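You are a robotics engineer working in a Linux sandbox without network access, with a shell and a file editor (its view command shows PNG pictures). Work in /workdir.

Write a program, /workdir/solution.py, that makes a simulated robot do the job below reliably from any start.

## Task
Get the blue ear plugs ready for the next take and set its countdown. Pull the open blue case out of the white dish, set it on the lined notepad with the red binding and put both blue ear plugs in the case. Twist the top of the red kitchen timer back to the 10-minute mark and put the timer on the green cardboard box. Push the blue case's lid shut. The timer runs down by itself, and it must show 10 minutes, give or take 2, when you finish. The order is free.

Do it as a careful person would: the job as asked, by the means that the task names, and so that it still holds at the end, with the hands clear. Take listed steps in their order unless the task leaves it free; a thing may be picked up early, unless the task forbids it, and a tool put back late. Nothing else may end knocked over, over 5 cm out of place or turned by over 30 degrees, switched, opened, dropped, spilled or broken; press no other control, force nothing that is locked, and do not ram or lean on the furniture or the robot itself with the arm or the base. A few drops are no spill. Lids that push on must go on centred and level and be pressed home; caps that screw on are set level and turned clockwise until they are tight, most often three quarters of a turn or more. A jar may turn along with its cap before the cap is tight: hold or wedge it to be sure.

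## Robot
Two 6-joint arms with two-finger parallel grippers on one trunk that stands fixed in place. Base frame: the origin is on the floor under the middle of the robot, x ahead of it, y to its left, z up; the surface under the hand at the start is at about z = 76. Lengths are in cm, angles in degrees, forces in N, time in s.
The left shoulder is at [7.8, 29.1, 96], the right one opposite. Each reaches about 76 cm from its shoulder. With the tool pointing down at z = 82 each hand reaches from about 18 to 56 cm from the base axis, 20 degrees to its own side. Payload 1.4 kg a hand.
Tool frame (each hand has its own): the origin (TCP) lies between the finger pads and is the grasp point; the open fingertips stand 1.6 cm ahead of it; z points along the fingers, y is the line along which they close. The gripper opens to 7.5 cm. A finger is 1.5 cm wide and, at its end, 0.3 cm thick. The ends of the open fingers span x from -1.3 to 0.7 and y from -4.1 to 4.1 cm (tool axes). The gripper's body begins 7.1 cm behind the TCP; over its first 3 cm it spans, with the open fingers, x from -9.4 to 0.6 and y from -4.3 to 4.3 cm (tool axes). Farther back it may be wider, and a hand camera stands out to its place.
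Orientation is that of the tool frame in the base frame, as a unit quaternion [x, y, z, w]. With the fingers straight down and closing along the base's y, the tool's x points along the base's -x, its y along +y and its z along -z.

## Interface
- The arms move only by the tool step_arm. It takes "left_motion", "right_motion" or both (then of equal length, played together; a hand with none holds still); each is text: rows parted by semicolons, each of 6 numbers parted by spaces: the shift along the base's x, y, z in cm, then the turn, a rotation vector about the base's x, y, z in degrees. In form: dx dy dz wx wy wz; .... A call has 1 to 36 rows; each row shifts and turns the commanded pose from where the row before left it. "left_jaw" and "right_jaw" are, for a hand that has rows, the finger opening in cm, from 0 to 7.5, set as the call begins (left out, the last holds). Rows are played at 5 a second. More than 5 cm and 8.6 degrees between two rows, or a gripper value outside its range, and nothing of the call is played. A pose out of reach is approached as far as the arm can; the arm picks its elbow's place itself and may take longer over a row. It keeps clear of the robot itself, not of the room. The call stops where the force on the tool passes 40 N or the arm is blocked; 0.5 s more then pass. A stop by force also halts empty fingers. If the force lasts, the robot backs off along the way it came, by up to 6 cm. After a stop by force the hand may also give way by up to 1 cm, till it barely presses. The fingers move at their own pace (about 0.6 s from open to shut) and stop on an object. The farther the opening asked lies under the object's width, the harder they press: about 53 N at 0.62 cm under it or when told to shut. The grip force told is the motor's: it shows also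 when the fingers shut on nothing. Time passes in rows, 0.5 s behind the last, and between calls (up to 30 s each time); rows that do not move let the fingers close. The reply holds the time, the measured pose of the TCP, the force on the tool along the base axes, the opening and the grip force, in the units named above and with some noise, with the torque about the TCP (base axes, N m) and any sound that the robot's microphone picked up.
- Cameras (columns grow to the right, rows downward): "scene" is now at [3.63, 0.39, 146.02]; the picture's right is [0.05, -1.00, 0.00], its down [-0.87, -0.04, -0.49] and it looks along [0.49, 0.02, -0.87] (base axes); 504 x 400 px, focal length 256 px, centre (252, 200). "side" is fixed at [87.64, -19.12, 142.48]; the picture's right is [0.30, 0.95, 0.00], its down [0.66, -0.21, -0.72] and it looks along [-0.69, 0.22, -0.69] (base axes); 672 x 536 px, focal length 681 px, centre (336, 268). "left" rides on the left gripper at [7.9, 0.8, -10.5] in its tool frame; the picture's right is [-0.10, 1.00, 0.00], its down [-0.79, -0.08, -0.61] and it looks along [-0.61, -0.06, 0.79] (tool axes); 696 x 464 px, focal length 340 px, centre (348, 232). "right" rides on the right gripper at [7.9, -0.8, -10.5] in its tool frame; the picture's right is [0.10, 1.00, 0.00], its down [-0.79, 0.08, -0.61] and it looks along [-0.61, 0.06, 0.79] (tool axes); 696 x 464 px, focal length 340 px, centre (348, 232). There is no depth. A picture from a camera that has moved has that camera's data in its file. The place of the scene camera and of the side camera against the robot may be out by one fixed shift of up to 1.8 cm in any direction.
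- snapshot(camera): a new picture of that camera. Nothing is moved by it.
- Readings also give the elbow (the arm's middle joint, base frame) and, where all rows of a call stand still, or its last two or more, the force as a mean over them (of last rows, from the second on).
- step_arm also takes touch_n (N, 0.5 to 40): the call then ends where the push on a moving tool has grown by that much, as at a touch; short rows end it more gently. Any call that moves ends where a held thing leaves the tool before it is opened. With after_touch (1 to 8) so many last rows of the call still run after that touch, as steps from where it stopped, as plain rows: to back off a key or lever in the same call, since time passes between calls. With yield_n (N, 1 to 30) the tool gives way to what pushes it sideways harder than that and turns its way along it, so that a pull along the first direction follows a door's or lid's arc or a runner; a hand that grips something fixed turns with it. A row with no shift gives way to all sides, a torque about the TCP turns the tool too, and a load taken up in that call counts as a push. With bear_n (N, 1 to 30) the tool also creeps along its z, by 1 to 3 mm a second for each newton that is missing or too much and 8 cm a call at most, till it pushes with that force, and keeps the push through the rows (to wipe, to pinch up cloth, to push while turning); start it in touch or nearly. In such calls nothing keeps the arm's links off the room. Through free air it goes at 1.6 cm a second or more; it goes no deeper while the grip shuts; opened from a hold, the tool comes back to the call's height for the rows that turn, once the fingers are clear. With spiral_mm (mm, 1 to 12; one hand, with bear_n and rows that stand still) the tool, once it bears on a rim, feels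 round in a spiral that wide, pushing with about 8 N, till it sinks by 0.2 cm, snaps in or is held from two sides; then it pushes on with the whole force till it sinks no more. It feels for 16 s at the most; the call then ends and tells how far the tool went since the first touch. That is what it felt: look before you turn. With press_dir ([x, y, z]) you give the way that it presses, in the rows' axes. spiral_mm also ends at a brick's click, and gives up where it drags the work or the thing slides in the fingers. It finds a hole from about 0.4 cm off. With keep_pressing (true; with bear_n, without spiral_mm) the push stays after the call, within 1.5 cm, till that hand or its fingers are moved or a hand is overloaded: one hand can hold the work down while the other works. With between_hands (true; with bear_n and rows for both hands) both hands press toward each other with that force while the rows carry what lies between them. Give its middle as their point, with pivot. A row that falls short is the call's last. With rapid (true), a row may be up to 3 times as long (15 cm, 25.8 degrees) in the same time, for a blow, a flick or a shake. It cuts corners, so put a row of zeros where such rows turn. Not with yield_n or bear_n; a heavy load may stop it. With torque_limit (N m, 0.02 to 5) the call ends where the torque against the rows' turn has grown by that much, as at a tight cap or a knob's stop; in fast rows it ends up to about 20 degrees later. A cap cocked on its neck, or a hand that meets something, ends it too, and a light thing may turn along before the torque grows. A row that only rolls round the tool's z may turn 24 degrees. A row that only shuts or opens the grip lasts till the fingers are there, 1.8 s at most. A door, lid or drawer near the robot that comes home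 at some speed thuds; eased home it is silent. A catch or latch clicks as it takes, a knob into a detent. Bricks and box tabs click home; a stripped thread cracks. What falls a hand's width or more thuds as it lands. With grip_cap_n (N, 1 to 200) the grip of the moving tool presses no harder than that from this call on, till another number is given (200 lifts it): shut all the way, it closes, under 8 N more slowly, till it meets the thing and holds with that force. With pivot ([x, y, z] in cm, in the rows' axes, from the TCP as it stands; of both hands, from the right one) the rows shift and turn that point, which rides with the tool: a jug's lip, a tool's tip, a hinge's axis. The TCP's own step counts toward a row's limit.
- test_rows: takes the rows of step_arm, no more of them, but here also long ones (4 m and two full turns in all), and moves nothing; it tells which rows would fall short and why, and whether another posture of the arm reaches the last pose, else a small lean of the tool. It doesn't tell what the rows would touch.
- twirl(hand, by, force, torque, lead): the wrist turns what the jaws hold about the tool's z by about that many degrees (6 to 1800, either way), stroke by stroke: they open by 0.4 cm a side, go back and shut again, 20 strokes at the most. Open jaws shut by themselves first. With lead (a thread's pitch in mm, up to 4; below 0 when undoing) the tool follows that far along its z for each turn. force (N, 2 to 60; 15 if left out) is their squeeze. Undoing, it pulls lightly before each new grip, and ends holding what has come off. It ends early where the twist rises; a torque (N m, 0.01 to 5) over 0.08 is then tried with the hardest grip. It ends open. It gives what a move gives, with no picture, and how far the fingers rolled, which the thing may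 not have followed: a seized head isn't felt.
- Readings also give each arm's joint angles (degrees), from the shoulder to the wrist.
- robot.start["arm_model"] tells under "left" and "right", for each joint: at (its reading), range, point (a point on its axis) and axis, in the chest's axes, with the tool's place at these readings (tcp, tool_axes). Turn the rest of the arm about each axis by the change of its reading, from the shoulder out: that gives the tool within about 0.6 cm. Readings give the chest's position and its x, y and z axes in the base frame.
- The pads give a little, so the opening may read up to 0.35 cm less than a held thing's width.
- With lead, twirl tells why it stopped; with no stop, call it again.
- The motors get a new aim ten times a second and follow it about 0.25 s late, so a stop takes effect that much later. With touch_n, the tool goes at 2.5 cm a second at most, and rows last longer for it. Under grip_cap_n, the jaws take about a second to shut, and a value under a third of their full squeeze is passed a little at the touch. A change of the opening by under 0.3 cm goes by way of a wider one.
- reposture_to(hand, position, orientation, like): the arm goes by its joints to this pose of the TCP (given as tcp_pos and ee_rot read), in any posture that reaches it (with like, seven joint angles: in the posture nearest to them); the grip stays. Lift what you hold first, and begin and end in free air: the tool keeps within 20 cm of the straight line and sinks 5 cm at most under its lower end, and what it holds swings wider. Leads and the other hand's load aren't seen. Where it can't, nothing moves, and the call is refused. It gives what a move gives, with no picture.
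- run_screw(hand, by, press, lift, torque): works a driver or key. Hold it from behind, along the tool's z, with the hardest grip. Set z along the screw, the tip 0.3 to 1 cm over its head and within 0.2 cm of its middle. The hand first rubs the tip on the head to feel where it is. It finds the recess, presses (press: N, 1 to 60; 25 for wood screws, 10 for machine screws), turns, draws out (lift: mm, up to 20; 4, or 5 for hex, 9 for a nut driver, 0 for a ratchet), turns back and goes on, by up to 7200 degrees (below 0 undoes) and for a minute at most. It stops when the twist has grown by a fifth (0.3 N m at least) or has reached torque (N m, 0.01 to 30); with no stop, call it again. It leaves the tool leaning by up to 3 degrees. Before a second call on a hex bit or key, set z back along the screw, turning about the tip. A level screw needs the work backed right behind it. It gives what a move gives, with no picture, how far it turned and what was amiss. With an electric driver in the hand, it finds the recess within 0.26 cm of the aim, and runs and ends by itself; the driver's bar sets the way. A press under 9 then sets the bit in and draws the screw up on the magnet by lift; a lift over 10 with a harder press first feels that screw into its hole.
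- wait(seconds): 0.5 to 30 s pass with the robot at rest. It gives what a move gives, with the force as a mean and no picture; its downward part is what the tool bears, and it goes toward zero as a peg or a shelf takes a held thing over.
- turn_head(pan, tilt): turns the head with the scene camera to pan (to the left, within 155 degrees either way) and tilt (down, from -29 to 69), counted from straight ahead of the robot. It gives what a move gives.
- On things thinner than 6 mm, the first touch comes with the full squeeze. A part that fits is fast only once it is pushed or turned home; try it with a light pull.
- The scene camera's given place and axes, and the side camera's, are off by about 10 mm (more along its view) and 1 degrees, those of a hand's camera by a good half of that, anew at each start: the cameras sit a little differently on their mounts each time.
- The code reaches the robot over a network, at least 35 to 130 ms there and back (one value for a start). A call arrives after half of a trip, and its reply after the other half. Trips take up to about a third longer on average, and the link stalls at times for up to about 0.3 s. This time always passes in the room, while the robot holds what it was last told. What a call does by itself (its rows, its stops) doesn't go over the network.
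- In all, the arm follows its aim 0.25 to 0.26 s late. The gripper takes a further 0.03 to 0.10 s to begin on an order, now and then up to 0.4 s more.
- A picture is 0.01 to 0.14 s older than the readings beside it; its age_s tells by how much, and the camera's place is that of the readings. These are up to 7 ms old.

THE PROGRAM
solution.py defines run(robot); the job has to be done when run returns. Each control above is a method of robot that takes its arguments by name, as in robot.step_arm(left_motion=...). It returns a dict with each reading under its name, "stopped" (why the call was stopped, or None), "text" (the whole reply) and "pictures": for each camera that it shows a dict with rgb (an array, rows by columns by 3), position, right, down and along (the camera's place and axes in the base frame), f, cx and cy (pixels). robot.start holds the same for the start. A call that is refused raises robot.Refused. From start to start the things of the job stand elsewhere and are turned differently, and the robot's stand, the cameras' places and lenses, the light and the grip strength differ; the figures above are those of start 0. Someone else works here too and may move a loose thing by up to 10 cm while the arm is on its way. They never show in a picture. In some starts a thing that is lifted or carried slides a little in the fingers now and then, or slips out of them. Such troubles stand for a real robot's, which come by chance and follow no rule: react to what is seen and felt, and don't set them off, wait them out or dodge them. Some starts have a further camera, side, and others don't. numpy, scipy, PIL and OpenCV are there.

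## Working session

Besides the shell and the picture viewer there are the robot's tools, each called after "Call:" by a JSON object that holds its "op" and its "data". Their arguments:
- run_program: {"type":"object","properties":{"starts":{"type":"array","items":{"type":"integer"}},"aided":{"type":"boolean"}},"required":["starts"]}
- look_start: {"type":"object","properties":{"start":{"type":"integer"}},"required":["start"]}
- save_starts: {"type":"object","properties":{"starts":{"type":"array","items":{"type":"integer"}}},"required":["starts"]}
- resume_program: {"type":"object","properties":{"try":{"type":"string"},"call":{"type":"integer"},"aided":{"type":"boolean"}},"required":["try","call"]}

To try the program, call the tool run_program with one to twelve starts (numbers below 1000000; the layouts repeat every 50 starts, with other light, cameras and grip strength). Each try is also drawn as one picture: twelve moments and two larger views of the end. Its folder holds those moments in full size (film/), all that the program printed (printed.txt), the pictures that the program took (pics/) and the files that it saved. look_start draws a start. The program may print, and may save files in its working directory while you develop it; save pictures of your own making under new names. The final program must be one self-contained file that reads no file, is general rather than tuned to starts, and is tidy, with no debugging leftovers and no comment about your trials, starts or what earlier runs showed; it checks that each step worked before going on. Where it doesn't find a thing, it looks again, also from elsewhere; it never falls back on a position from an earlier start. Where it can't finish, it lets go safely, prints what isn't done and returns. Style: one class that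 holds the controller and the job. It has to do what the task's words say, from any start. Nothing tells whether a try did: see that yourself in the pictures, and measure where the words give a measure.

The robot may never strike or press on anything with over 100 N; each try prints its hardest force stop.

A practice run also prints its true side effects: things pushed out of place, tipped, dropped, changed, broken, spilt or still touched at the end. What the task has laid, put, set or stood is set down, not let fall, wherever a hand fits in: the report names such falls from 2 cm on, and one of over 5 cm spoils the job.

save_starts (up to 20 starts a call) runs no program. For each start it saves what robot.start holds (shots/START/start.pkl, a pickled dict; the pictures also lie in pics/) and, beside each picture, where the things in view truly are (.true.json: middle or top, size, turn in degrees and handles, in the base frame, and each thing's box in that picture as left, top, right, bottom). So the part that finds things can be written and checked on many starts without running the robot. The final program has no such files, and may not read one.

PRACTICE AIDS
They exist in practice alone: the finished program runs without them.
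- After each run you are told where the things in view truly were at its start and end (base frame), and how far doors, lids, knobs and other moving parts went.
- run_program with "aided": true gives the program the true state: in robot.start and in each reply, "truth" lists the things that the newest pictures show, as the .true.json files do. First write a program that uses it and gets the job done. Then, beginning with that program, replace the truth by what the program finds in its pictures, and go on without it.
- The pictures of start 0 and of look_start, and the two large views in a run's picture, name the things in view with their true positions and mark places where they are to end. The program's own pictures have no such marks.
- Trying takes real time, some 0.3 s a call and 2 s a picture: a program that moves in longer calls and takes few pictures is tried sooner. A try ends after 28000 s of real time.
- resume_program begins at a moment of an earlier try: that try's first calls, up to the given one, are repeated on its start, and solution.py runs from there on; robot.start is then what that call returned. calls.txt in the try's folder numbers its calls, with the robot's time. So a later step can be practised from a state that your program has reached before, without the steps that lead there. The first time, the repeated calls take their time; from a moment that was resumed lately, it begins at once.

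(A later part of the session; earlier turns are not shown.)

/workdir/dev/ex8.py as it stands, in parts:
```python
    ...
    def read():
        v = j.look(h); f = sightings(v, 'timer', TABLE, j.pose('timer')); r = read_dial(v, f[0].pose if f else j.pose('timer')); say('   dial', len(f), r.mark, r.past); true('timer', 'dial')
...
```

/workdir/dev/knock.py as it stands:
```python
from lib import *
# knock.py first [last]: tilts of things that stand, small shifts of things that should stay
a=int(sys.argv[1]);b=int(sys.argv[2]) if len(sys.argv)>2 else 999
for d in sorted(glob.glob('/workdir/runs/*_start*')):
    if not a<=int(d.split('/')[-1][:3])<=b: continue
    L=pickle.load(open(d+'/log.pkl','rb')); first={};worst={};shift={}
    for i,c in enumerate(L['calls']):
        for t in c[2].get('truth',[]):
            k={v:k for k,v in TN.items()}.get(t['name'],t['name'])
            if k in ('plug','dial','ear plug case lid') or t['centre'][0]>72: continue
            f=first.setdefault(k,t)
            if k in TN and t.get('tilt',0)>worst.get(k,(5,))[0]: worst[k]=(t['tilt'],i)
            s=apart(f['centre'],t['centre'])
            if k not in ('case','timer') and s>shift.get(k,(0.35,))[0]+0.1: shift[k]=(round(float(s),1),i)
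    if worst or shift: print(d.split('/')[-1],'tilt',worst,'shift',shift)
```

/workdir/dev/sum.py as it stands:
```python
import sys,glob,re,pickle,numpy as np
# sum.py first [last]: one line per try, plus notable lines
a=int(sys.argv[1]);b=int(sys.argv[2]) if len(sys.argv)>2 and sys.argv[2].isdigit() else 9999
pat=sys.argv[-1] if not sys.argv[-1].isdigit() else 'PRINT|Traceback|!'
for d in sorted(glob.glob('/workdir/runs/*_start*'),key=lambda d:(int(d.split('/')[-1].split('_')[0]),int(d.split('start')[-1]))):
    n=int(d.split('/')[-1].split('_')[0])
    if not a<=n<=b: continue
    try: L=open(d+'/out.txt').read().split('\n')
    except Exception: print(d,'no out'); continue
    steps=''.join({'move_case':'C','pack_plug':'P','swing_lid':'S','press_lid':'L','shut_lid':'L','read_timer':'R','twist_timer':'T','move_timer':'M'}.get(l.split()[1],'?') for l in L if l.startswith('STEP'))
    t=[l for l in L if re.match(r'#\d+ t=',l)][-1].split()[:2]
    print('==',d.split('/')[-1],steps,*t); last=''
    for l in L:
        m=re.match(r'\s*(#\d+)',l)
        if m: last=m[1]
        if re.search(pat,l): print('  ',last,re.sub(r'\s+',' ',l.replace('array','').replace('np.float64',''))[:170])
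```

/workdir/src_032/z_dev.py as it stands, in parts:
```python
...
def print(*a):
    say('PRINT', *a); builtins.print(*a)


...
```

Call:
{"op": "run_program", "data": {"starts": [549,602,606,609,610,611,612,613,616,620,624,629], "aided": true}}

```text
start 549: the program ran to its end; ended at 203 s after 161 calls; force stops 0; side effects: none; picture: runs/037_start549/film.png
truly, at the start (base frame, cm): ear plug case middle [55.0, 14.0, 77.6], turned -90.0 degrees; test log pad middle [35.4, 23.8, 76.3], turned 3.0 degrees; two-flange ear plug middle [26.7, 26.0, 76.6], turned 107.0 degrees; two-flange ear plug middle [42.5, 1.6, 76.6], turned 58.0 degrees; dial middle [41.0, -10.0, 80.8], turned to 104.1 degrees (shut 0.0, open 355.0); kitchen timer middle [41.0, -10.0, 77.7], turned -90.0 degrees; large ear plug box middle [54.6, -3.3, 77.3], turned -20.0 degrees; ear plug case lid middle [51.7, 14.0, 80.1], turned to 120.0 degrees (shut 0.0, open 170.0); demonstration ear block middle [51.5, 68.4, 78.1], turned -90.0 degrees; drying dish middle [55.0, 14.0, 77.2], turned -90.0 degrees; table tripod middle [55.1, -37.7, 94.2], turned -90.0 degrees
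truly, at the end (base frame, cm): ear plug case middle [37.6, 20.2, 77.5], turned -110.0 degrees; test log pad middle [35.4, 23.8, 76.3], turned 3.0 degrees; two-flange ear plug middle [37.2, 19.6, 77.4], turned 136.0 degrees; two-flange ear plug middle [37.8, 20.8, 77.4], turned -29.0 degrees; dial middle [54.5, -3.2, 83.4], turned to 56.6 degrees (shut 0.0, open 355.0); kitchen timer middle [54.5, -3.2, 80.3], turned -82.0 degrees; large ear plug box middle [54.6, -3.3, 77.3], turned -20.0 degrees; ear plug case lid middle [37.6, 20.1, 78.7], turned to -0.0 degrees (shut 0.0, open 170.0); mobile phone middle [50.3, -45.4, 108.4], turned -112.0 degrees; table tripod middle [55.1, -37.7, 94.2], turned -90.0 degrees; pocket camera middle [55.0, -40.1, 109.4], turned -112.0 degrees; camera head middle [55.3, -39.5, 114.6], turned to -0.0 degrees (shut -45.0, open 45.0); camera swivel arm middle [55.6, -38.5, 114.3], turned to -0.0 degrees (shut -90.0, open 90.0); demonstration ear block middle [51.5, 68.4, 78.1], turned -90.0 degrees; camera cable middle [66.4, -33.1, 89.2]
truly, parts that move: dial turns from 0 (shut) to 355 (open) degrees: 104.1 at the start, 56.6 to 104.1 on the way, 56.6 at the end; ear plug case lid turns from 0 (shut) to 170 (open) degrees: 120 at the start, -0 to 120.3 on the way, -0 at the end; right mouse button slides from 0 (shut) to 1 (open) mm: -0 at the start, -0 to -0 on the way, -0 at the end; left mouse button slides from 0 (shut) to 1 (open) mm: -0 at the start, -0 to -0 on the way, -0 at the end; camera head turns from -45 (shut) to 45 (open) degrees: -0 at the start, -0 to -0 on the way, -0 at the end; camera swivel arm turns from -90 (shut) to 90 (open) degrees: -0 at the start, -0 to -0 on the way, -0 at the end; ear plug case lid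 turns from 0 (shut) to 170 (open) degrees: 120 at the start, 120 to 120 on the way, 120 at the end; ear plug case lid turns from 0 (shut) to 170 (open) degrees: 26 at the start, 26 to 26 on the way, 26 at the end
Done; the timer shows 9.5 minutes.

start 602: the program ran to its end; ended at 177 s after 146 calls; force stops 0; side effects: none; picture: runs/037_start602/film.png
truly, at the start (base frame, cm): ear plug case middle [55.0, 4.0, 77.6], turned -90.0 degrees; test log pad middle [41.7, 0.3, 76.3], turned 1.0 degrees; two-flange ear plug middle [39.0, 13.4, 76.6], turned 24.0 degrees; two-flange ear plug middle [28.6, -9.3, 76.6], turned 51.0 degrees; dial middle [41.0, -20.0, 80.8], turned to 104.2 degrees (shut 0.0, open 355.0); kitchen timer middle [41.0, -20.0, 77.7], turned -90.0 degrees; large ear plug box middle [51.4, -30.1, 77.3], turned 47.0 degrees; ear plug case lid middle [51.7, 4.0, 80.1], turned to 120.0 degrees (shut 0.0, open 170.0); drying dish middle [55.0, 4.0, 77.2], turned -90.0 degrees; table tripod middle [55.1, -47.7, 94.2], turned -90.0 degrees; pocket camera middle [55.0, -50.1, 109.4], turned -112.0 degrees
truly, at the end (base frame, cm): ear plug case middle [39.7, -2.0, 77.5], turned -134.0 degrees; test log pad middle [41.7, 0.3, 76.3], turned 2.0 degrees; two-flange ear plug middle [39.0, -2.5, 77.4], turned -49.0 degrees; two-flange ear plug middle [39.7, -1.5, 77.4], turned 126.0 degrees; dial middle [51.2, -30.3, 83.4], turned to 55.8 degrees (shut 0.0, open 355.0); kitchen timer middle [51.2, -30.3, 80.3], turned -100.0 degrees; large ear plug box middle [51.4, -30.1, 77.3], turned 47.0 degrees; ear plug case lid middle [39.7, -2.1, 78.7], turned to -0.0 degrees (shut 0.0, open 170.0); mobile phone middle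 [50.3, -55.4, 108.4], turned -112.0 degrees; table tripod middle [55.1, -47.7, 94.2], turned -90.0 degrees; pocket camera middle [55.0, -50.1, 109.4], turned -112.0 degrees; camera head middle [55.3, -49.5, 114.6], turned to -0.0 degrees (shut -45.0, open 45.0); camera swivel arm middle [55.6, -48.5, 114.3], turned to -0.0 degrees (shut -90.0, open 90.0); demonstration ear block middle [51.5, 58.4, 78.1], turned -90.0 degrees; camera cable middle [66.4, -43.1, 89.2]
truly, parts that move: dial turns from 0 (shut) to 355 (open) degrees: 104.2 at the start, 55.8 to 104.2 on the way, 55.8 at the end; ear plug case lid turns from 0 (shut) to 170 (open) degrees: 120 at the start, -0 to 120.3 on the way, -0 at the end; camera swivel arm turns from -90 (shut) to 90 (open) degrees: -0 at the start, -0 to -0 on the way, -0 at the end; camera head turns from -45 (shut) to 45 (open) degrees: -0 at the start, -0 to -0 on the way, -0 at the end; right mouse button slides from 0 (shut) to 1 (open) mm: -0 at the start, -0 to -0 on the way, -0 at the end; mouse wheel turns from 0 (shut) to 360 (open) degrees: -0 at the start, -0 to -0 on the way, -0 at the end; ear plug case lid turns from 0 (shut) to 170 (open) degrees: 120 at the start, 120 to 120 on the way, 120 at the end; ear plug case lid turns from 0 (shut) to 170 (open) degrees: 26 at the start, 26 to 26 on the way, 26 at the end
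Done; the timer shows 9.3 minutes.

start 606: the program ran to its end; ended at 212 s after 175 calls; force stops 0; side effects: none; picture: runs/037_start606/film.png
truly, at the start (base frame, cm): ear plug case middle [55.0, 9.0, 77.6], turned -90.0 degrees; test log pad middle [35.3, 17.5, 76.3], turned 85.0 degrees; two-flange ear plug middle [32.4, -3.1, 76.6], turned -94.0 degrees; two-flange ear plug middle [26.5, -7.3, 76.6], turned 30.0 degrees; dial middle [41.0, -15.0, 80.8], turned to 104.2 degrees (shut 0.0, open 355.0); kitchen timer middle [41.0, -15.0, 77.7], turned -90.0 degrees; large ear plug box middle [58.9, -7.3, 77.3], turned -32.0 degrees; ear plug case lid middle [51.7, 9.0, 80.1], turned to 120.0 degrees (shut 0.0, open 170.0); drying dish middle [55.0, 9.0, 77.2], turned -90.0 degrees
truly, at the end (base frame, cm): ear plug case middle [35.1, 17.8, 77.5], turned -115.0 degrees; test log pad middle [35.3, 17.5, 76.3], turned 85.0 degrees; two-flange ear plug middle [35.3, 18.1, 77.4], turned -30.0 degrees; two-flange ear plug middle [34.7, 17.2, 77.4], turned -32.0 degrees; dial middle [58.4, -7.5, 83.4], turned to 56.7 degrees (shut 0.0, open 355.0); kitchen timer middle [58.4, -7.5, 80.3], turned -79.0 degrees; large ear plug box middle [58.9, -7.3, 77.3], turned -32.0 degrees; ear plug case lid middle [35.2, 17.7, 78.7], turned to -0.0 degrees (shut 0.0, open 170.0); mobile phone middle [50.3, -50.5, 108.4], turned -112.0 degrees; table tripod middle [55.1, -42.8, 94.2], turned -90.0 degrees; pocket camera middle [55.0, -45.1, 109.4], turned -112.0 degrees; camera head middle [55.3, -44.6, 114.6], turned to -0.0 degrees (shut -45.0, open 45.0); camera swivel arm middle [55.6, -43.5, 114.3], turned to -0.0 degrees (shut -90.0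, open 90.0); demonstration ear block middle [51.5, 63.4, 78.1], turned -90.0 degrees; camera cable middle [66.4, -38.1, 89.2]
truly, parts that move: dial turns from 0 (shut) to 355 (open) degrees: 104.2 at the start, 56.7 to 104.2 on the way, 56.7 at the end; ear plug case lid turns from 0 (shut) to 170 (open) degrees: 120 at the start, -0 to 120.3 on the way, -0 at the end; camera swivel arm turns from -90 (shut) to 90 (open) degrees: -0 at the start, -0 to -0 on the way, -0 at the end; camera head turns from -45 (shut) to 45 (open) degrees: -0 at the start, -0 to -0 on the way, -0 at the end; right mouse button slides from 0 (shut) to 1 (open) mm: -0 at the start, -0 to -0 on the way, -0 at the end; ear plug case lid turns from 0 (shut) to 170 (open) degrees: 120 at the start, 120 to 120 on the way, 120 at the end; ear plug case lid turns from 0 (shut) to 170 (open) degrees: 26 at the start, 26 to 26 on the way, 26 at the end; ear plug case lid turns from 0 (shut) to 170 (open) degrees: 120 at the start, 120 to 120 on the way, 120 at the end
Setback: the timer is no longer where it was
Done; the timer shows 9.6 minutes.

start 609: the program ran to its end; ended at 205 s after 162 calls; force stops 0; side effects: none; picture: runs/037_start609/film.png
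truly, at the start (base frame, cm): ear plug case middle [60.0, 4.0, 77.6], turned -90.0 degrees; test log pad middle [42.6, -5.7, 76.3], turned 4.0 degrees; two-flange ear plug middle [37.7, 5.9, 76.6], turned -114.0 degrees; two-flange ear plug middle [33.5, -9.7, 76.6], turned -180.0 degrees; dial middle [46.0, -20.0, 80.8], turned to 104.2 degrees (shut 0.0, open 355.0); kitchen timer middle [46.0, -20.0, 77.7], turned -90.0 degrees; large ear plug box middle [60.6, -14.3, 77.3], turned -94.0 degrees; ear plug case lid middle [56.7, 4.0, 80.1], turned to 120.0 degrees (shut 0.0, open 170.0); drying dish middle [60.0, 4.0, 77.2], turned -90.0 degrees
truly, at the end (base frame, cm): ear plug case middle [45.0, -9.5, 77.5], turned -137.0 degrees; test log pad middle [42.6, -5.7, 76.3], turned 4.0 degrees; two-flange ear plug middle [44.6, -10.0, 77.4], turned 132.0 degrees; two-flange ear plug middle [45.4, -9.2, 77.4], turned 142.0 degrees; dial middle [60.2, -14.6, 83.4], turned to 58.8 degrees (shut 0.0, open 355.0); kitchen timer middle [60.2, -14.6, 80.3], turned -80.0 degrees; large ear plug box middle [60.7, -14.3, 77.3], turned -94.0 degrees; ear plug case lid middle [45.0, -9.5, 78.7], turned to -0.0 degrees (shut 0.0, open 170.0); mobile phone middle [55.3, -55.5, 108.4], turned -112.0 degrees; table tripod middle [60.1, -47.8, 94.2], turned -90.0 degrees; pocket camera middle [60.0, -50.1, 109.4], turned -112.0 degrees; camera head middle [60.3, -49.6, 114.6], turned to -0.0 degrees (shut -45.0, open 45.0); camera swivel arm middle [60.6, -48.5, 114.3], turned to -0.0 degrees (shut -90.0, open 90.0); demonstration ear block middle [56.5, 58.4, 78.1], turned -90.0 degrees
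truly, parts that move: dial turns from 0 (shut) to 355 (open) degrees: 104.2 at the start, 58.8 to 104.2 on the way, 58.8 at the end; ear plug case lid turns from 0 (shut) to 170 (open) degrees: 120 at the start, -0 to 120.1 on the way, -0 at the end; camera swivel arm turns from -90 (shut) to 90 (open) degrees: -0 at the start, -0 to -0 on the way, -0 at the end; camera head turns from -45 (shut) to 45 (open) degrees: -0 at the start, -0 to -0 on the way, -0 at the end; ear plug case lid turns from 0 (shut) to 170 (open) degrees: 120 at the start, 120 to 120 on the way, 120 at the end; ear plug case lid turns from 0 (shut) to 170 (open) degrees: 26 at the start, 26 to 26 on the way, 26 at the end; right mouse button slides from 0 (shut) to 1 (open) mm: -0 at the start, -0 to -0 on the way, -0 at the end; ear plug case lid turns from 0 (shut) to 170 (open) degrees: 120 at the start, 120 to 120 on the way, 120 at the end
Done; the timer shows 9.8 minutes.

start 610: the program ran to its end; ended at 195 s after 165 calls; force stops 0; side effects: none; picture: runs/037_start610/film.png
truly, at the start (base frame, cm): ear plug case middle [55.0, 14.0, 77.6], turned -90.0 degrees; test log pad middle [29.9, 18.6, 76.3], turned -11.0 degrees; two-flange ear plug middle [39.9, 23.8, 76.6], turned 19.0 degrees; two-flange ear plug middle [28.8, 5.1, 76.6], turned 165.0 degrees; dial middle [41.0, -10.0, 80.8], turned to 104.1 degrees (shut 0.0, open 355.0); kitchen timer middle [41.0, -10.0, 77.7], turned -90.0 degrees; large ear plug box middle [57.6, -21.6, 77.3], turned -73.0 degrees; ear plug case lid middle [51.7, 14.0, 80.1], turned to 120.0 degrees (shut 0.0, open 170.0); demonstration ear block middle [51.5, 68.4, 78.1], turned -90.0 degrees; drying dish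 middle [55.0, 14.0, 77.2], turned -90.0 degrees; table tripod middle [55.1, -37.8, 94.2], turned -90.0 degrees; pocket camera middle [55.0, -40.1, 109.4], turned -112.0 degrees; camera swivel arm middle [55.6, -38.5, 114.3], turned to -0.0 degrees (shut -90.0, open 90.0)
truly, at the end (base frame, cm): ear plug case middle [29.7, 18.3, 77.5], turned -134.0 degrees; test log pad middle [29.9, 18.6, 76.3], turned -11.0 degrees; two-flange ear plug middle [29.1, 17.7, 77.4], turned -48.0 degrees; two-flange ear plug middle [30.1, 18.4, 77.4], turned 132.0 degrees; dial middle [57.3, -21.8, 83.4], turned to 59.2 degrees (shut 0.0, open 355.0); kitchen timer middle [57.3, -21.8, 80.3], turned -90.0 degrees; large ear plug box middle [57.6, -21.6, 77.3], turned -73.0 degrees; ear plug case lid middle [29.7, 18.2, 78.7], turned to -0.0 degrees (shut 0.0, open 170.0); mobile phone middle [50.3, -45.5, 108.4], turned -112.0 degrees; table tripod middle [55.1, -37.8, 94.2], turned -90.0 degrees; pocket camera middle [55.0, -40.1, 109.4], turned -112.0 degrees; small camera plug middle [57.7, -41.2, 105.9], turned -112.0 degrees; camera head middle [55.3, -39.6, 114.6], turned to -0.0 degrees (shut -45.0, open 45.0); camera swivel arm middle [55.6, -38.5, 114.3], turned to -0.0 degrees (shut -90.0, open 90.0); demonstration ear block middle [51.5, 68.4, 78.1], turned -90.0 degrees
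truly, parts that move: dial turns from 0 (shut) to 355 (open) degrees: 104.1 at the start, 59.2 to 104.1 on the way, 59.2 at the end; ear plug case lid turns from 0 (shut) to 170 (open) degrees: 120 at the start, -0 to 120.2 on the way, -0 at the end; camera swivel arm turns from -90 (shut) to 90 (open) degrees: -0 at the start, -0 to -0 on the way, -0 at the end; right mouse button slides from 0 (shut) to 1 (open) mm: -0 at the start, -0 to -0 on the way, -0 at the end; camera head turns from -45 (shut) to 45 (open) degrees: -0 at the start, -0 to -0 on the way, -0 at the end; ear plug case lid turns from 0 (shut) to 170 (open) degrees: 120 at the start, 120 to 120 on the way, 120 at the end; ear plug case lid turns from 0 (shut) to 170 (open) degrees: 26 at the start, 26 to 26 on the way, 26 at the end; ear plug case lid turns from 0 (shut) to 170 (open) degrees: 120 at the start, 120 to 120 on the way, 120 at the end
Done; the timer shows 9.9 minutes.

start 611: the program ran to its end; ended at 249 s after 184 calls; force stops 0; side effects: none; picture: runs/037_start611/film.png
truly, at the start (base frame, cm): ear plug case middle [60.0, 4.0, 77.6], turned -90.0 degrees; test log pad middle [47.0, 6.1, 76.3], turned 171.0 degrees; two-flange ear plug middle [26.7, 1.1, 76.5], turned 44.0 degrees; two-flange ear plug middle [43.9, -6.9, 76.6], turned 114.0 degrees; dial middle [46.0, -20.0, 80.8], turned to 104.2 degrees (shut 0.0, open 355.0); kitchen timer middle [46.0, -20.0, 77.7], turned -90.0 degrees; large ear plug box middle [59.7, -17.3, 77.3], turned 178.0 degrees; ear plug case lid middle [56.7, 4.0, 80.1], turned to 120.0 degrees (shut 0.0, open 170.0); drying dish middle [60.0, 4.0, 77.2], turned -90.0 degrees
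truly, at the end (base frame, cm): ear plug case middle [45.3, 9.0, 77.5], turned -120.0 degrees; test log pad middle [47.0, 6.1, 76.3], turned 171.0 degrees; two-flange ear plug middle [45.3, 8.5, 77.4], turned -41.0 degrees; two-flange ear plug middle [45.5, 9.6, 77.4], turned -32.0 degrees; dial middle [59.4, -17.4, 83.4], turned to 58.3 degrees (shut 0.0, open 355.0); kitchen timer middle [59.4, -17.4, 80.3], turned -91.0 degrees; large ear plug box middle [59.8, -17.3, 77.3], turned 178.0 degrees; ear plug case lid middle [45.3, 9.0, 78.7], turned to -0.0 degrees (shut 0.0, open 170.0); mobile phone middle [55.3, -55.4, 108.4], turned -112.0 degrees; table tripod middle [60.1, -47.7, 94.2], turned -90.0 degrees; pocket camera middle [60.0, -50.1, 109.4], turned -112.0 degrees; camera head middle [60.3, -49.5, 114.6], turned to -0.0 degrees (shut -45.0, open 45.0); camera swivel arm middle [60.6, -48.5, 114.3], turned to -0.0 degrees (shut -90.0, open 90.0); demonstration ear block middle [56.5, 58.4, 78.1], turned -90.0 degrees
truly, parts that move: dial turns from 0 (shut) to 355 (open) degrees: 104.2 at the start, 58.3 to 104.2 on the way, 58.3 at the end; ear plug case lid turns from 0 (shut) to 170 (open) degrees: 120 at the start, -0 to 120.2 on the way, -0 at the end; camera head turns from -45 (shut) to 45 (open) degrees: -0 at the start, -0 to -0 on the way, -0 at the end; camera swivel arm turns from -90 (shut) to 90 (open) degrees: -0 at the start, -0 to -0 on the way, -0 at the end; ear plug case lid turns from 0 (shut) to 170 (open) degrees: 120 at the start, 120 to 120 on the way, 120 at the end; ear plug case lid turns from 0 (shut) to 170 (open) degrees: 26 at the start, 26 to 26 on the way, 26 at the end; right mouse button slides from 0 (shut) to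 1 (open) mm: -0 at the start, -0 to -0 on the way, -0 at the end; ear plug case lid turns from 0 (shut) to 170 (open) degrees: 120 at the start, 120 to 120 on the way, 120 at the end
Setback: the timer is not to be seen where it was
Done; the timer shows 9.7 minutes.

start 612: the program ran to its end; ended at 204 s after 164 calls; force stops 0; side effects: none; picture: runs/037_start612/film.png
truly, at the start (base frame, cm): ear plug case middle [60.0, 9.0, 77.6], turned -90.0 degrees; test log pad middle [41.9, 21.7, 76.3], turned -173.0 degrees; two-flange ear plug middle [42.9, 1.4, 76.6], turned -90.0 degrees; two-flange ear plug middle [26.0, 0.1, 76.6], turned -38.0 degrees; dial middle [46.0, -15.0, 80.8], turned to 104.2 degrees (shut 0.0, open 355.0); kitchen timer middle [46.0, -15.0, 77.7], turned -90.0 degrees; large ear plug box middle [57.3, -13.2, 77.3], turned 1.0 degrees; ear plug case lid middle [56.7, 9.0, 80.1], turned to 120.0 degrees (shut 0.0, open 170.0); drying dish middle [60.0, 9.0, 77.2], turned -90.0 degrees; table tripod middle [60.1, -42.7, 94.2], turned -90.0 degrees
truly, at the end (base frame, cm): ear plug case middle [42.4, 21.7, 77.5], turned -104.0 degrees; test log pad middle [41.9, 21.7, 76.3], turned -173.0 degrees; two-flange ear plug middle [42.3, 22.0, 77.4], turned -14.0 degrees; two-flange ear plug middle [42.0, 20.9, 77.4], turned -25.0 degrees; dial middle [57.0, -13.3, 83.4], turned to 59.1 degrees (shut 0.0, open 355.0); kitchen timer middle [57.0, -13.3, 80.3], turned -80.0 degrees; large ear plug box middle [57.4, -13.2, 77.3], turned 0.0 degrees; ear plug case lid middle [42.5, 21.7, 78.7], turned to -0.0 degrees (shut 0.0, open 170.0); mobile phone middle [55.3, -50.4, 108.4], turned -112.0 degrees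; table tripod middle [60.1, -42.7, 94.2], turned -90.0 degrees; pocket camera middle [60.0, -45.1, 109.4], turned -112.0 degrees; camera head middle [60.3, -44.5, 114.6], turned to -0.0 degrees (shut -45.0, open 45.0); camera swivel arm middle [60.6, -43.5, 114.3], turned to -0.0 degrees (shut -90.0, open 90.0); demonstration ear block middle [56.5, 63.4, 78.1], turned -90.0 degrees
truly, parts that move: dial turns from 0 (shut) to 355 (open) degrees: 104.2 at the start, 59.1 to 104.2 on the way, 59.1 at the end; ear plug case lid turns from 0 (shut) to 170 (open) degrees: 120 at the start, -0 to 120.1 on the way, -0 at the end; camera swivel arm turns from -90 (shut) to 90 (open) degrees: -0 at the start, -0 to -0 on the way, -0 at the end; camera head turns from -45 (shut) to 45 (open) degrees: -0 at the start, -0 to -0 on the way, -0 at the end; ear plug case lid turns from 0 (shut) to 170 (open) degrees: 120 at the start, 120 to 120 on the way, 120 at the end; ear plug case lid turns from 0 (shut) to 170 (open) degrees: 26 at the start, 26 to 26 on the way, 26 at the end; right mouse button slides from 0 (shut) to 1 (open) mm: -0 at the start, -0 to -0 on the way, -0 at the end; ear plug case lid turns from 0 (shut) to 170 (open) degrees: 120 at the start, 120 to 120 on the way, 120 at the end
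Done; the timer shows 10.0 minutes.

start 613: the program ran to its end; ended at 203 s after 160 calls; force stops 0; side effects: none; picture: runs/037_start613/film.png
truly, at the start (base frame, cm): ear plug case middle [60.0, 14.0, 77.6], turned -90.0 degrees; test log pad middle [42.3, 3.7, 76.3], turned 2.0 degrees; two-flange ear plug middle [42.2, 19.6, 76.6], turned 62.0 degrees; two-flange ear plug middle [36.4, 15.0, 76.6], turned -96.0 degrees; dial middle [46.0, -10.0, 80.8], turned to 104.2 degrees (shut 0.0, open 355.0); kitchen timer middle [46.0, -10.0, 77.7], turned -90.0 degrees; large ear plug box middle [65.3, -14.6, 77.3], turned -34.0 degrees; ear plug case lid middle [56.7, 14.0, 80.1], turned to 120.0 degrees (shut 0.0, open 170.0); drying dish middle [60.0, 14.0, 77.2], turned -90.0 degrees
truly, at the end (base frame, cm): ear plug case middle [41.1, 0.0, 77.5], turned -119.0 degrees; test log pad middle [42.3, 3.7, 76.3], turned 2.0 degrees; two-flange ear plug middle [41.3, 0.5, 77.4], turned -39.0 degrees; two-flange ear plug middle [40.9, -0.5, 77.5], turned 133.0 degrees; dial middle [65.3, -15.0, 83.4], turned to 59.6 degrees (shut 0.0, open 355.0); kitchen timer middle [65.3, -15.0, 80.3], turned -90.0 degrees; large ear plug box middle [65.3, -14.6, 77.3], turned -34.0 degrees; ear plug case lid middle [41.2, 0.0, 78.7], turned to -0.0 degrees (shut 0.0, open 170.0); mobile phone middle [55.3, -45.4, 108.4], turned -112.0 degrees; table tripod middle [60.1, -37.7, 94.2], turned -90.0 degrees; pocket camera middle [60.0, -40.1, 109.4], turned -112.0 degrees; camera head middle [60.3, -39.5, 114.6], turned to -0.0 degrees (shut -45.0, open 45.0); small camera plug middle [62.7, -41.2, 105.9], turned -112.0 degrees; camera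 swivel arm middle [60.6, -38.5, 114.3], turned to -0.0 degrees (shut -90.0, open 90.0); demonstration ear block middle [56.5, 68.4, 78.1], turned -90.0 degrees
truly, parts that move: dial turns from 0 (shut) to 355 (open) degrees: 104.2 at the start, 59.6 to 104.2 on the way, 59.6 at the end; ear plug case lid turns from 0 (shut) to 170 (open) degrees: 120 at the start, -0 to 120.2 on the way, -0 at the end; camera swivel arm turns from -90 (shut) to 90 (open) degrees: -0 at the start, -0 to -0 on the way, -0 at the end; camera head turns from -45 (shut) to 45 (open) degrees: -0 at the start, -0 to -0 on the way, -0 at the end; ear plug case lid turns from 0 (shut) to 170 (open) degrees: 120 at the start, 120 to 120 on the way, 120 at the end; ear plug case lid turns from 0 (shut) to 170 (open) degrees: 26 at the start, 26 to 26 on the way, 26 at the end; ear plug case lid turns from 0 (shut) to 170 (open) degrees: 120 at the start, 120 to 120 on the way, 120 at the end; right mouse button slides from 0 (shut) to 1 (open) mm: -0 at the start, -0 to -0 on the way, -0 at the end
Done; the timer shows 10.0 minutes.

start 616: the program ran to its end; ended at 209 s after 163 calls; force stops 0; side effects: none; picture: runs/037_start616/film.png
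truly, at the start (base frame, cm): ear plug case middle [60.0, 9.0, 77.6], turned -90.0 degrees; test log pad middle [44.7, 16.5, 76.3], turned -89.0 degrees; two-flange ear plug middle [45.0, 2.8, 76.6], turned -130.0 degrees; two-flange ear plug middle [46.0, -7.3, 76.6], turned 31.0 degrees; dial middle [46.0, -15.0, 80.8], turned to 104.2 degrees (shut 0.0, open 355.0); kitchen timer middle [46.0, -15.0, 77.7], turned -90.0 degrees; large ear plug box middle [55.5, -17.7, 77.3], turned 9.0 degrees; ear plug case lid middle [56.7, 9.0, 80.1], turned to 120.0 degrees (shut 0.0, open 170.0); drying dish middle [60.0, 9.0, 77.2], turned -90.0 degrees
truly, at the end (base frame, cm): ear plug case middle [43.6, 16.2, 77.5], turned -106.0 degrees; test log pad middle [44.7, 16.5, 76.3], turned -89.0 degrees; two-flange ear plug middle [43.4, 15.6, 77.4], turned 159.0 degrees; two-flange ear plug middle [43.9, 16.9, 77.4], turned 154.0 degrees; dial middle [55.2, -17.7, 83.4], turned to 59.8 degrees (shut 0.0, open 355.0); kitchen timer middle [55.2, -17.7, 80.3], turned -90.0 degrees; large ear plug box middle [55.5, -17.7, 77.3], turned 9.0 degrees; ear plug case lid middle [43.6, 16.2, 78.7], turned to -0.0 degrees (shut 0.0, open 170.0); mobile phone middle [55.3, -50.5, 108.4], turned -112.0 degrees; table tripod middle [60.1, -42.8, 94.2], turned -90.0 degrees; pocket camera middle [60.0, -45.1, 109.4], turned -112.0 degrees; camera head middle [60.3, -44.6, 114.6], turned to -0.0 degrees (shut -45.0, open 45.0); camera swivel arm middle [60.6, -43.5, 114.3], turned to -0.0 degrees (shut -90.0, open 90.0); demonstration ear block middle [56.5, 63.4, 78.1], turned -90.0 degrees
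truly, parts that move: dial turns from 0 (shut) to 355 (open) degrees: 104.2 at the start, 59.8 to 104.2 on the way, 59.8 at the end; ear plug case lid turns from 0 (shut) to 170 (open) degrees: 120 at the start, -0 to 120.3 on the way, -0 at the end; camera swivel arm turns from -90 (shut) to 90 (open) degrees: -0 at the start, -0 to -0 on the way, -0 at the end; camera head turns from -45 (shut) to 45 (open) degrees: -0 at the start, -0 to -0 on the way, -0 at the end; ear plug case lid turns from 0 (shut) to 170 (open) degrees: 120 at the start, 120 to 120 on the way, 120 at the end; right mouse button slides from 0 (shut) to 1 (open) mm: -0 at the start, -0 to -0 on the way, -0 at the end; ear plug case lid turns from 0 (shut) to 170 (open) degrees: 26 at the start, 26 to 26 on the way, 26 at the end; ear plug case lid turns from 0 (shut) to 170 (open) degrees: 120 at the start, 120 to 120 on the way, 120 at the end
Done; the timer shows 10.0 minutes.

start 620: the program ran to its end; ended at 182 s after 157 calls; force stops 0; side effects: none; picture: runs/037_start620/film.png
truly, at the start (base frame, cm): ear plug case middle [55.0, 9.0, 77.6], turned -90.0 degrees; test log pad middle [39.3, 3.0, 76.3], turned 148.0 degrees; two-flange ear plug middle [40.7, 20.6, 76.6], turned 164.0 degrees; two-flange ear plug middle [21.1, 7.2, 76.6], turned -141.0 degrees; dial middle [41.0, -15.0, 80.8], turned to 104.2 degrees (shut 0.0, open 355.0); kitchen timer middle [41.0, -15.0, 77.7], turned -90.0 degrees; large ear plug box middle [61.5, -23.0, 77.3], turned -178.0 degrees; ear plug case lid middle [51.7, 9.0, 80.1], turned to 120.0 degrees (shut 0.0, open 170.0); drying dish middle [55.0, 9.0, 77.2], turned -90.0 degrees
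truly, at the end (base frame, cm): ear plug case middle [38.9, 2.7, 77.5], turned -128.0 degrees; test log pad middle [39.3, 3.0, 76.3], turned 148.0 degrees; two-flange ear plug middle [39.3, 2.9, 77.4], turned 140.0 degrees; two-flange ear plug middle [38.4, 2.2, 77.5], turned 130.0 degrees; dial middle [61.6, -23.3, 83.4], turned to 59.4 degrees (shut 0.0, open 355.0); kitchen timer middle [61.6, -23.3, 80.3], turned -90.0 degrees; large ear plug box middle [61.5, -23.0, 77.3], turned -178.0 degrees; ear plug case lid middle [39.0, 2.7, 78.7], turned to -0.0 degrees (shut 0.0, open 170.0); mobile phone middle [50.3, -50.5, 108.4], turned -112.0 degrees; table tripod middle [55.1, -42.8, 94.2], turned -90.0 degrees; pocket camera middle [55.0, -45.1, 109.4], turned -112.0 degrees; camera head middle [55.3, -44.6, 114.6], turned to -0.0 degrees (shut -45.0, open 45.0); camera swivel arm middle [55.6, -43.5, 114.3], turned to -0.0 degrees (shut -90.0, open 90.0); demonstration ear block middle [51.5, 63.4, 78.1], turned -90.0 degrees; camera cable middle [66.4, -38.1, 89.2]
truly, parts that move: dial turns from 0 (shut) to 355 (open) degrees: 104.2 at the start, 59.4 to 104.2 on the way, 59.4 at the end; ear plug case lid turns from 0 (shut) to 170 (open) degrees: 120 at the start, -0 to 120.3 on the way, -0 at the end; camera swivel arm turns from -90 (shut) to 90 (open) degrees: -0 at the start, -0 to -0 on the way, -0 at the end; camera head turns from -45 (shut) to 45 (open) degrees: -0 at the start, -0 to -0 on the way, -0 at the end; right mouse button slides from 0 (shut) to 1 (open) mm: -0 at the start, -0 to -0 on the way, -0 at the end; ear plug case lid turns from 0 (shut) to 170 (open) degrees: 120 at the start, 120 to 120 on the way, 120 at the end; ear plug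 case lid turns from 0 (shut) to 170 (open) degrees: 26 at the start, 26 to 26 on the way, 26 at the end; ear plug case lid turns from 0 (shut) to 170 (open) degrees: 120 at the start, 120 to 120 on the way, 120 at the end
Done; the timer shows 10.0 minutes.

start 624: the program ran to its end; ended at 200 s after 166 calls; force stops 0; side effects: none; picture: runs/037_start624/film.png
truly, at the start (base frame, cm): ear plug case middle [55.0, 14.0, 77.6], turned -90.0 degrees; test log pad middle [40.1, 15.8, 76.3], turned 157.0 degrees; two-flange ear plug middle [25.1, 22.1, 76.6], turned 154.0 degrees; two-flange ear plug middle [43.8, 4.0, 76.6], turned 43.0 degrees; dial middle [41.0, -10.0, 80.8], turned to 104.3 degrees (shut 0.0, open 355.0); kitchen timer middle [41.0, -10.0, 77.7], turned -90.0 degrees; large ear plug box middle [60.3, -6.3, 77.3], turned -26.0 degrees; ear plug case lid middle [51.7, 14.0, 80.1], turned to 120.0 degrees (shut 0.0, open 170.0); drying dish middle [55.0, 14.0, 77.2], turned -90.0 degrees; table tripod middle [55.1, -37.7, 94.2], turned -90.0 degrees
truly, at the end (base frame, cm): ear plug case middle [40.0, 15.4, 77.5], turned -108.0 degrees; test log pad middle [40.1, 15.8, 76.3], turned 157.0 degrees; two-flange ear plug middle [39.6, 14.7, 77.4], turned 155.0 degrees; two-flange ear plug middle [40.2, 16.1, 77.4], turned -24.0 degrees; dial middle [60.0, -6.3, 83.4], turned to 53.9 degrees (shut 0.0, open 355.0); kitchen timer middle [60.0, -6.3, 80.3], turned -97.0 degrees; large ear plug box middle [60.3, -6.3, 77.3], turned -26.0 degrees; ear plug case lid middle [40.1, 15.4, 78.7], turned to -0.0 degrees (shut 0.0, open 170.0); mobile phone middle [50.3, -45.4, 108.4], turned -112.0 degrees; table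 tripod middle [55.1, -37.7, 94.2], turned -90.0 degrees; pocket camera middle [55.0, -40.1, 109.4], turned -112.0 degrees; camera head middle [55.3, -39.5, 114.6], turned to -0.0 degrees (shut -45.0, open 45.0); camera swivel arm middle [55.6, -38.5, 114.3], turned to -0.0 degrees (shut -90.0, open 90.0); demonstration ear block middle [51.5, 68.4, 78.1], turned -90.0 degrees
truly, parts that move: dial turns from 0 (shut) to 355 (open) degrees: 104.3 at the start, 53.9 to 104.3 on the way, 53.9 at the end; ear plug case lid turns from 0 (shut) to 170 (open) degrees: 120 at the start, -0 to 120.1 on the way, -0 at the end; camera head turns from -45 (shut) to 45 (open) degrees: -0 at the start, -0 to -0 on the way, -0 at the end; right mouse button slides from 0 (shut) to 1 (open) mm: -0 at the start, -0 to -0 on the way, -0 at the end; camera swivel arm turns from -90 (shut) to 90 (open) degrees: -0 at the start, -0 to -0 on the way, -0 at the end; ear plug case lid turns from 0 (shut) to 170 (open) degrees: 120 at the start, 120 to 120 on the way, 120 at the end; ear plug case lid turns from 0 (shut) to 170 (open) degrees: 26 at the start, 26 to 26 on the way, 26 at the end; ear plug case lid turns from 0 (shut) to 170 (open) degrees: 120 at the start, 120 to 120 on the way, 120 at the end
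Setback: the timer is not to be seen where it was
Done; the timer shows 9.0 minutes.

start 629: the program ran to its end; ended at 229 s after 190 calls; force stops 0; side effects: none; picture: runs/037_start629/film.png
truly, at the start (base frame, cm): ear plug case middle [60.0, 4.0, 77.6], turned -90.0 degrees; test log pad middle [46.0, 4.0, 76.3], turned 0.0 degrees; two-flange ear plug middle [36.8, 10.4, 76.6], turned -74.0 degrees; two-flange ear plug middle [40.2, -6.1, 76.6], turned -62.0 degrees; dial middle [46.0, -20.0, 80.8], turned to 104.2 degrees (shut 0.0, open 355.0); kitchen timer middle [46.0, -20.0, 77.7], turned -90.0 degrees; large ear plug box middle [52.9, -32.3, 77.3], turned 60.0 degrees; ear plug case lid middle [56.7, 4.0, 80.1], turned to 120.0 degrees (shut 0.0, open 170.0); drying dish middle [60.0, 4.0, 77.2], turned -90.0 degrees
truly, at the end (base frame, cm): ear plug case middle [48.5, 6.4, 77.5], turned -116.0 degrees; test log pad middle [46.0, 4.0, 76.3], turned 0.0 degrees; two-flange ear plug middle [48.9, 7.0, 77.4], turned -18.0 degrees; two-flange ear plug middle [48.2, 6.2, 77.4], turned -19.0 degrees; dial middle [52.0, -32.3, 83.4], turned to 59.1 degrees (shut 0.0, open 355.0); kitchen timer middle [52.0, -32.3, 80.3], turned -112.0 degrees; large ear plug box middle [52.9, -32.3, 77.3], turned 60.0 degrees; ear plug case lid middle [48.6, 6.3, 78.7], turned to -0.0 degrees (shut 0.0, open 170.0); mobile phone middle [55.3, -55.4, 108.4], turned -112.0 degrees; table tripod middle [60.1, -47.7, 94.2], turned -90.0 degrees; pocket camera middle [60.0, -50.1, 109.4], turned -112.0 degrees; camera head middle [60.3, -49.5, 114.6], turned to -0.0 degrees (shut -45.0, open 45.0); camera swivel arm middle [60.6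, -48.5, 114.3], turned to -0.0 degrees (shut -90.0, open 90.0); demonstration ear block middle [56.5, 58.4, 78.1], turned -90.0 degrees
truly, parts that move: dial turns from 0 (shut) to 355 (open) degrees: 104.2 at the start, 59.1 to 104.2 on the way, 59.1 at the end; ear plug case lid turns from 0 (shut) to 170 (open) degrees: 120 at the start, -0 to 120.3 on the way, -0 at the end; camera head turns from -45 (shut) to 45 (open) degrees: -0 at the start, -0 to -0 on the way, -0 at the end; camera swivel arm turns from -90 (shut) to 90 (open) degrees: -0 at the start, -0 to -0 on the way, -0 at the end; ear plug case lid turns from 0 (shut) to 170 (open) degrees: 120 at the start, 120 to 120 on the way, 120 at the end; ear plug case lid turns from 0 (shut) to 170 (open) degrees: 26 at the start, 26 to 26 on the way, 26 at the end; right mouse button slides from 0 (shut) to 1 (open) mm: -0 at the start, -0 to -0 on the way, -0 at the end; ear plug case lid turns from 0 (shut) to 170 (open) degrees: 120 at the start, 120 to 120 on the way, 120 at the end
Done; the timer shows 9.9 minutes.
```

```bash
cd /workdir && python3 dev/final.py >/dev/null; cd dev && python3 sum.py 37 'PRINT S|PRINT N|Traceback' | cut -c1-200; python3 knock.py 37
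```

```text
== 037_start549 CPPLLLRTM #160 t=202.3
== 037_start602 CPPLLRTM #145 t=177.1
== 037_start606 CPPLLLRTM?M #174 t=211.7
   #138 PRINT Setback: the timer is no longer where it was
== 037_start609 CPPLLLRTM #161 t=204.5
== 037_start610 CPPLLLLRTM #164 t=194.7
== 037_start611 CPPLLLLRT?TM #183 t=249.3
   #137 PRINT Setback: the timer is not to be seen where it was
== 037_start612 CPPLLLRTM #163 t=203.5
== 037_start613 CPPLLLRTM #159 t=203.1
== 037_start616 CPPLLLRTM #162 t=208.6
== 037_start620 CPPLLRTM #156 t=182.3
== 037_start624 CPPLLLR?RTM #165 t=200.0
   #116 PRINT Setback: the timer is not to be seen where it was
== 037_start629 CPPLLLLRTMR #189 t=229.2
037_start606 tilt {'case': (6, 105)} shift {}
037_start611 tilt {'case': (10, 107)} shift {}
037_start612 tilt {'case': (8, 105)} shift {}
037_start616 tilt {'case': (6, 93)} shift {}
037_start620 tilt {'case': (15, 99)} shift {}
037_start629 tilt {'case': (8, 110)} shift {}
```

```bash
cd /workdir && python3 dev/final.py && cp -r src src_037 2>/dev/null; wc -l solution.py; md5sum solution.py; grep -n -i -E "truth|DEV|open\(|pickle|imwrite|\.save\(" solution.py | head; python3 -c "import ast;ast.parse(open('solution.py').read());print('ok')"; diff solution.py dev/solution_033.py
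```

```text
unused ['_', '__init__']
undefined []
unused attrs [] []
long [] lines 1617
1617 solution.py
9112283ae4c9d2a1edf3c9bf60fb5dc9  solution.py
ok
1380c1380
<         reading = read_dial(view, self.pose('timer'))
---
>         reading = read_dial(view, view.found['timer'].pose)
```

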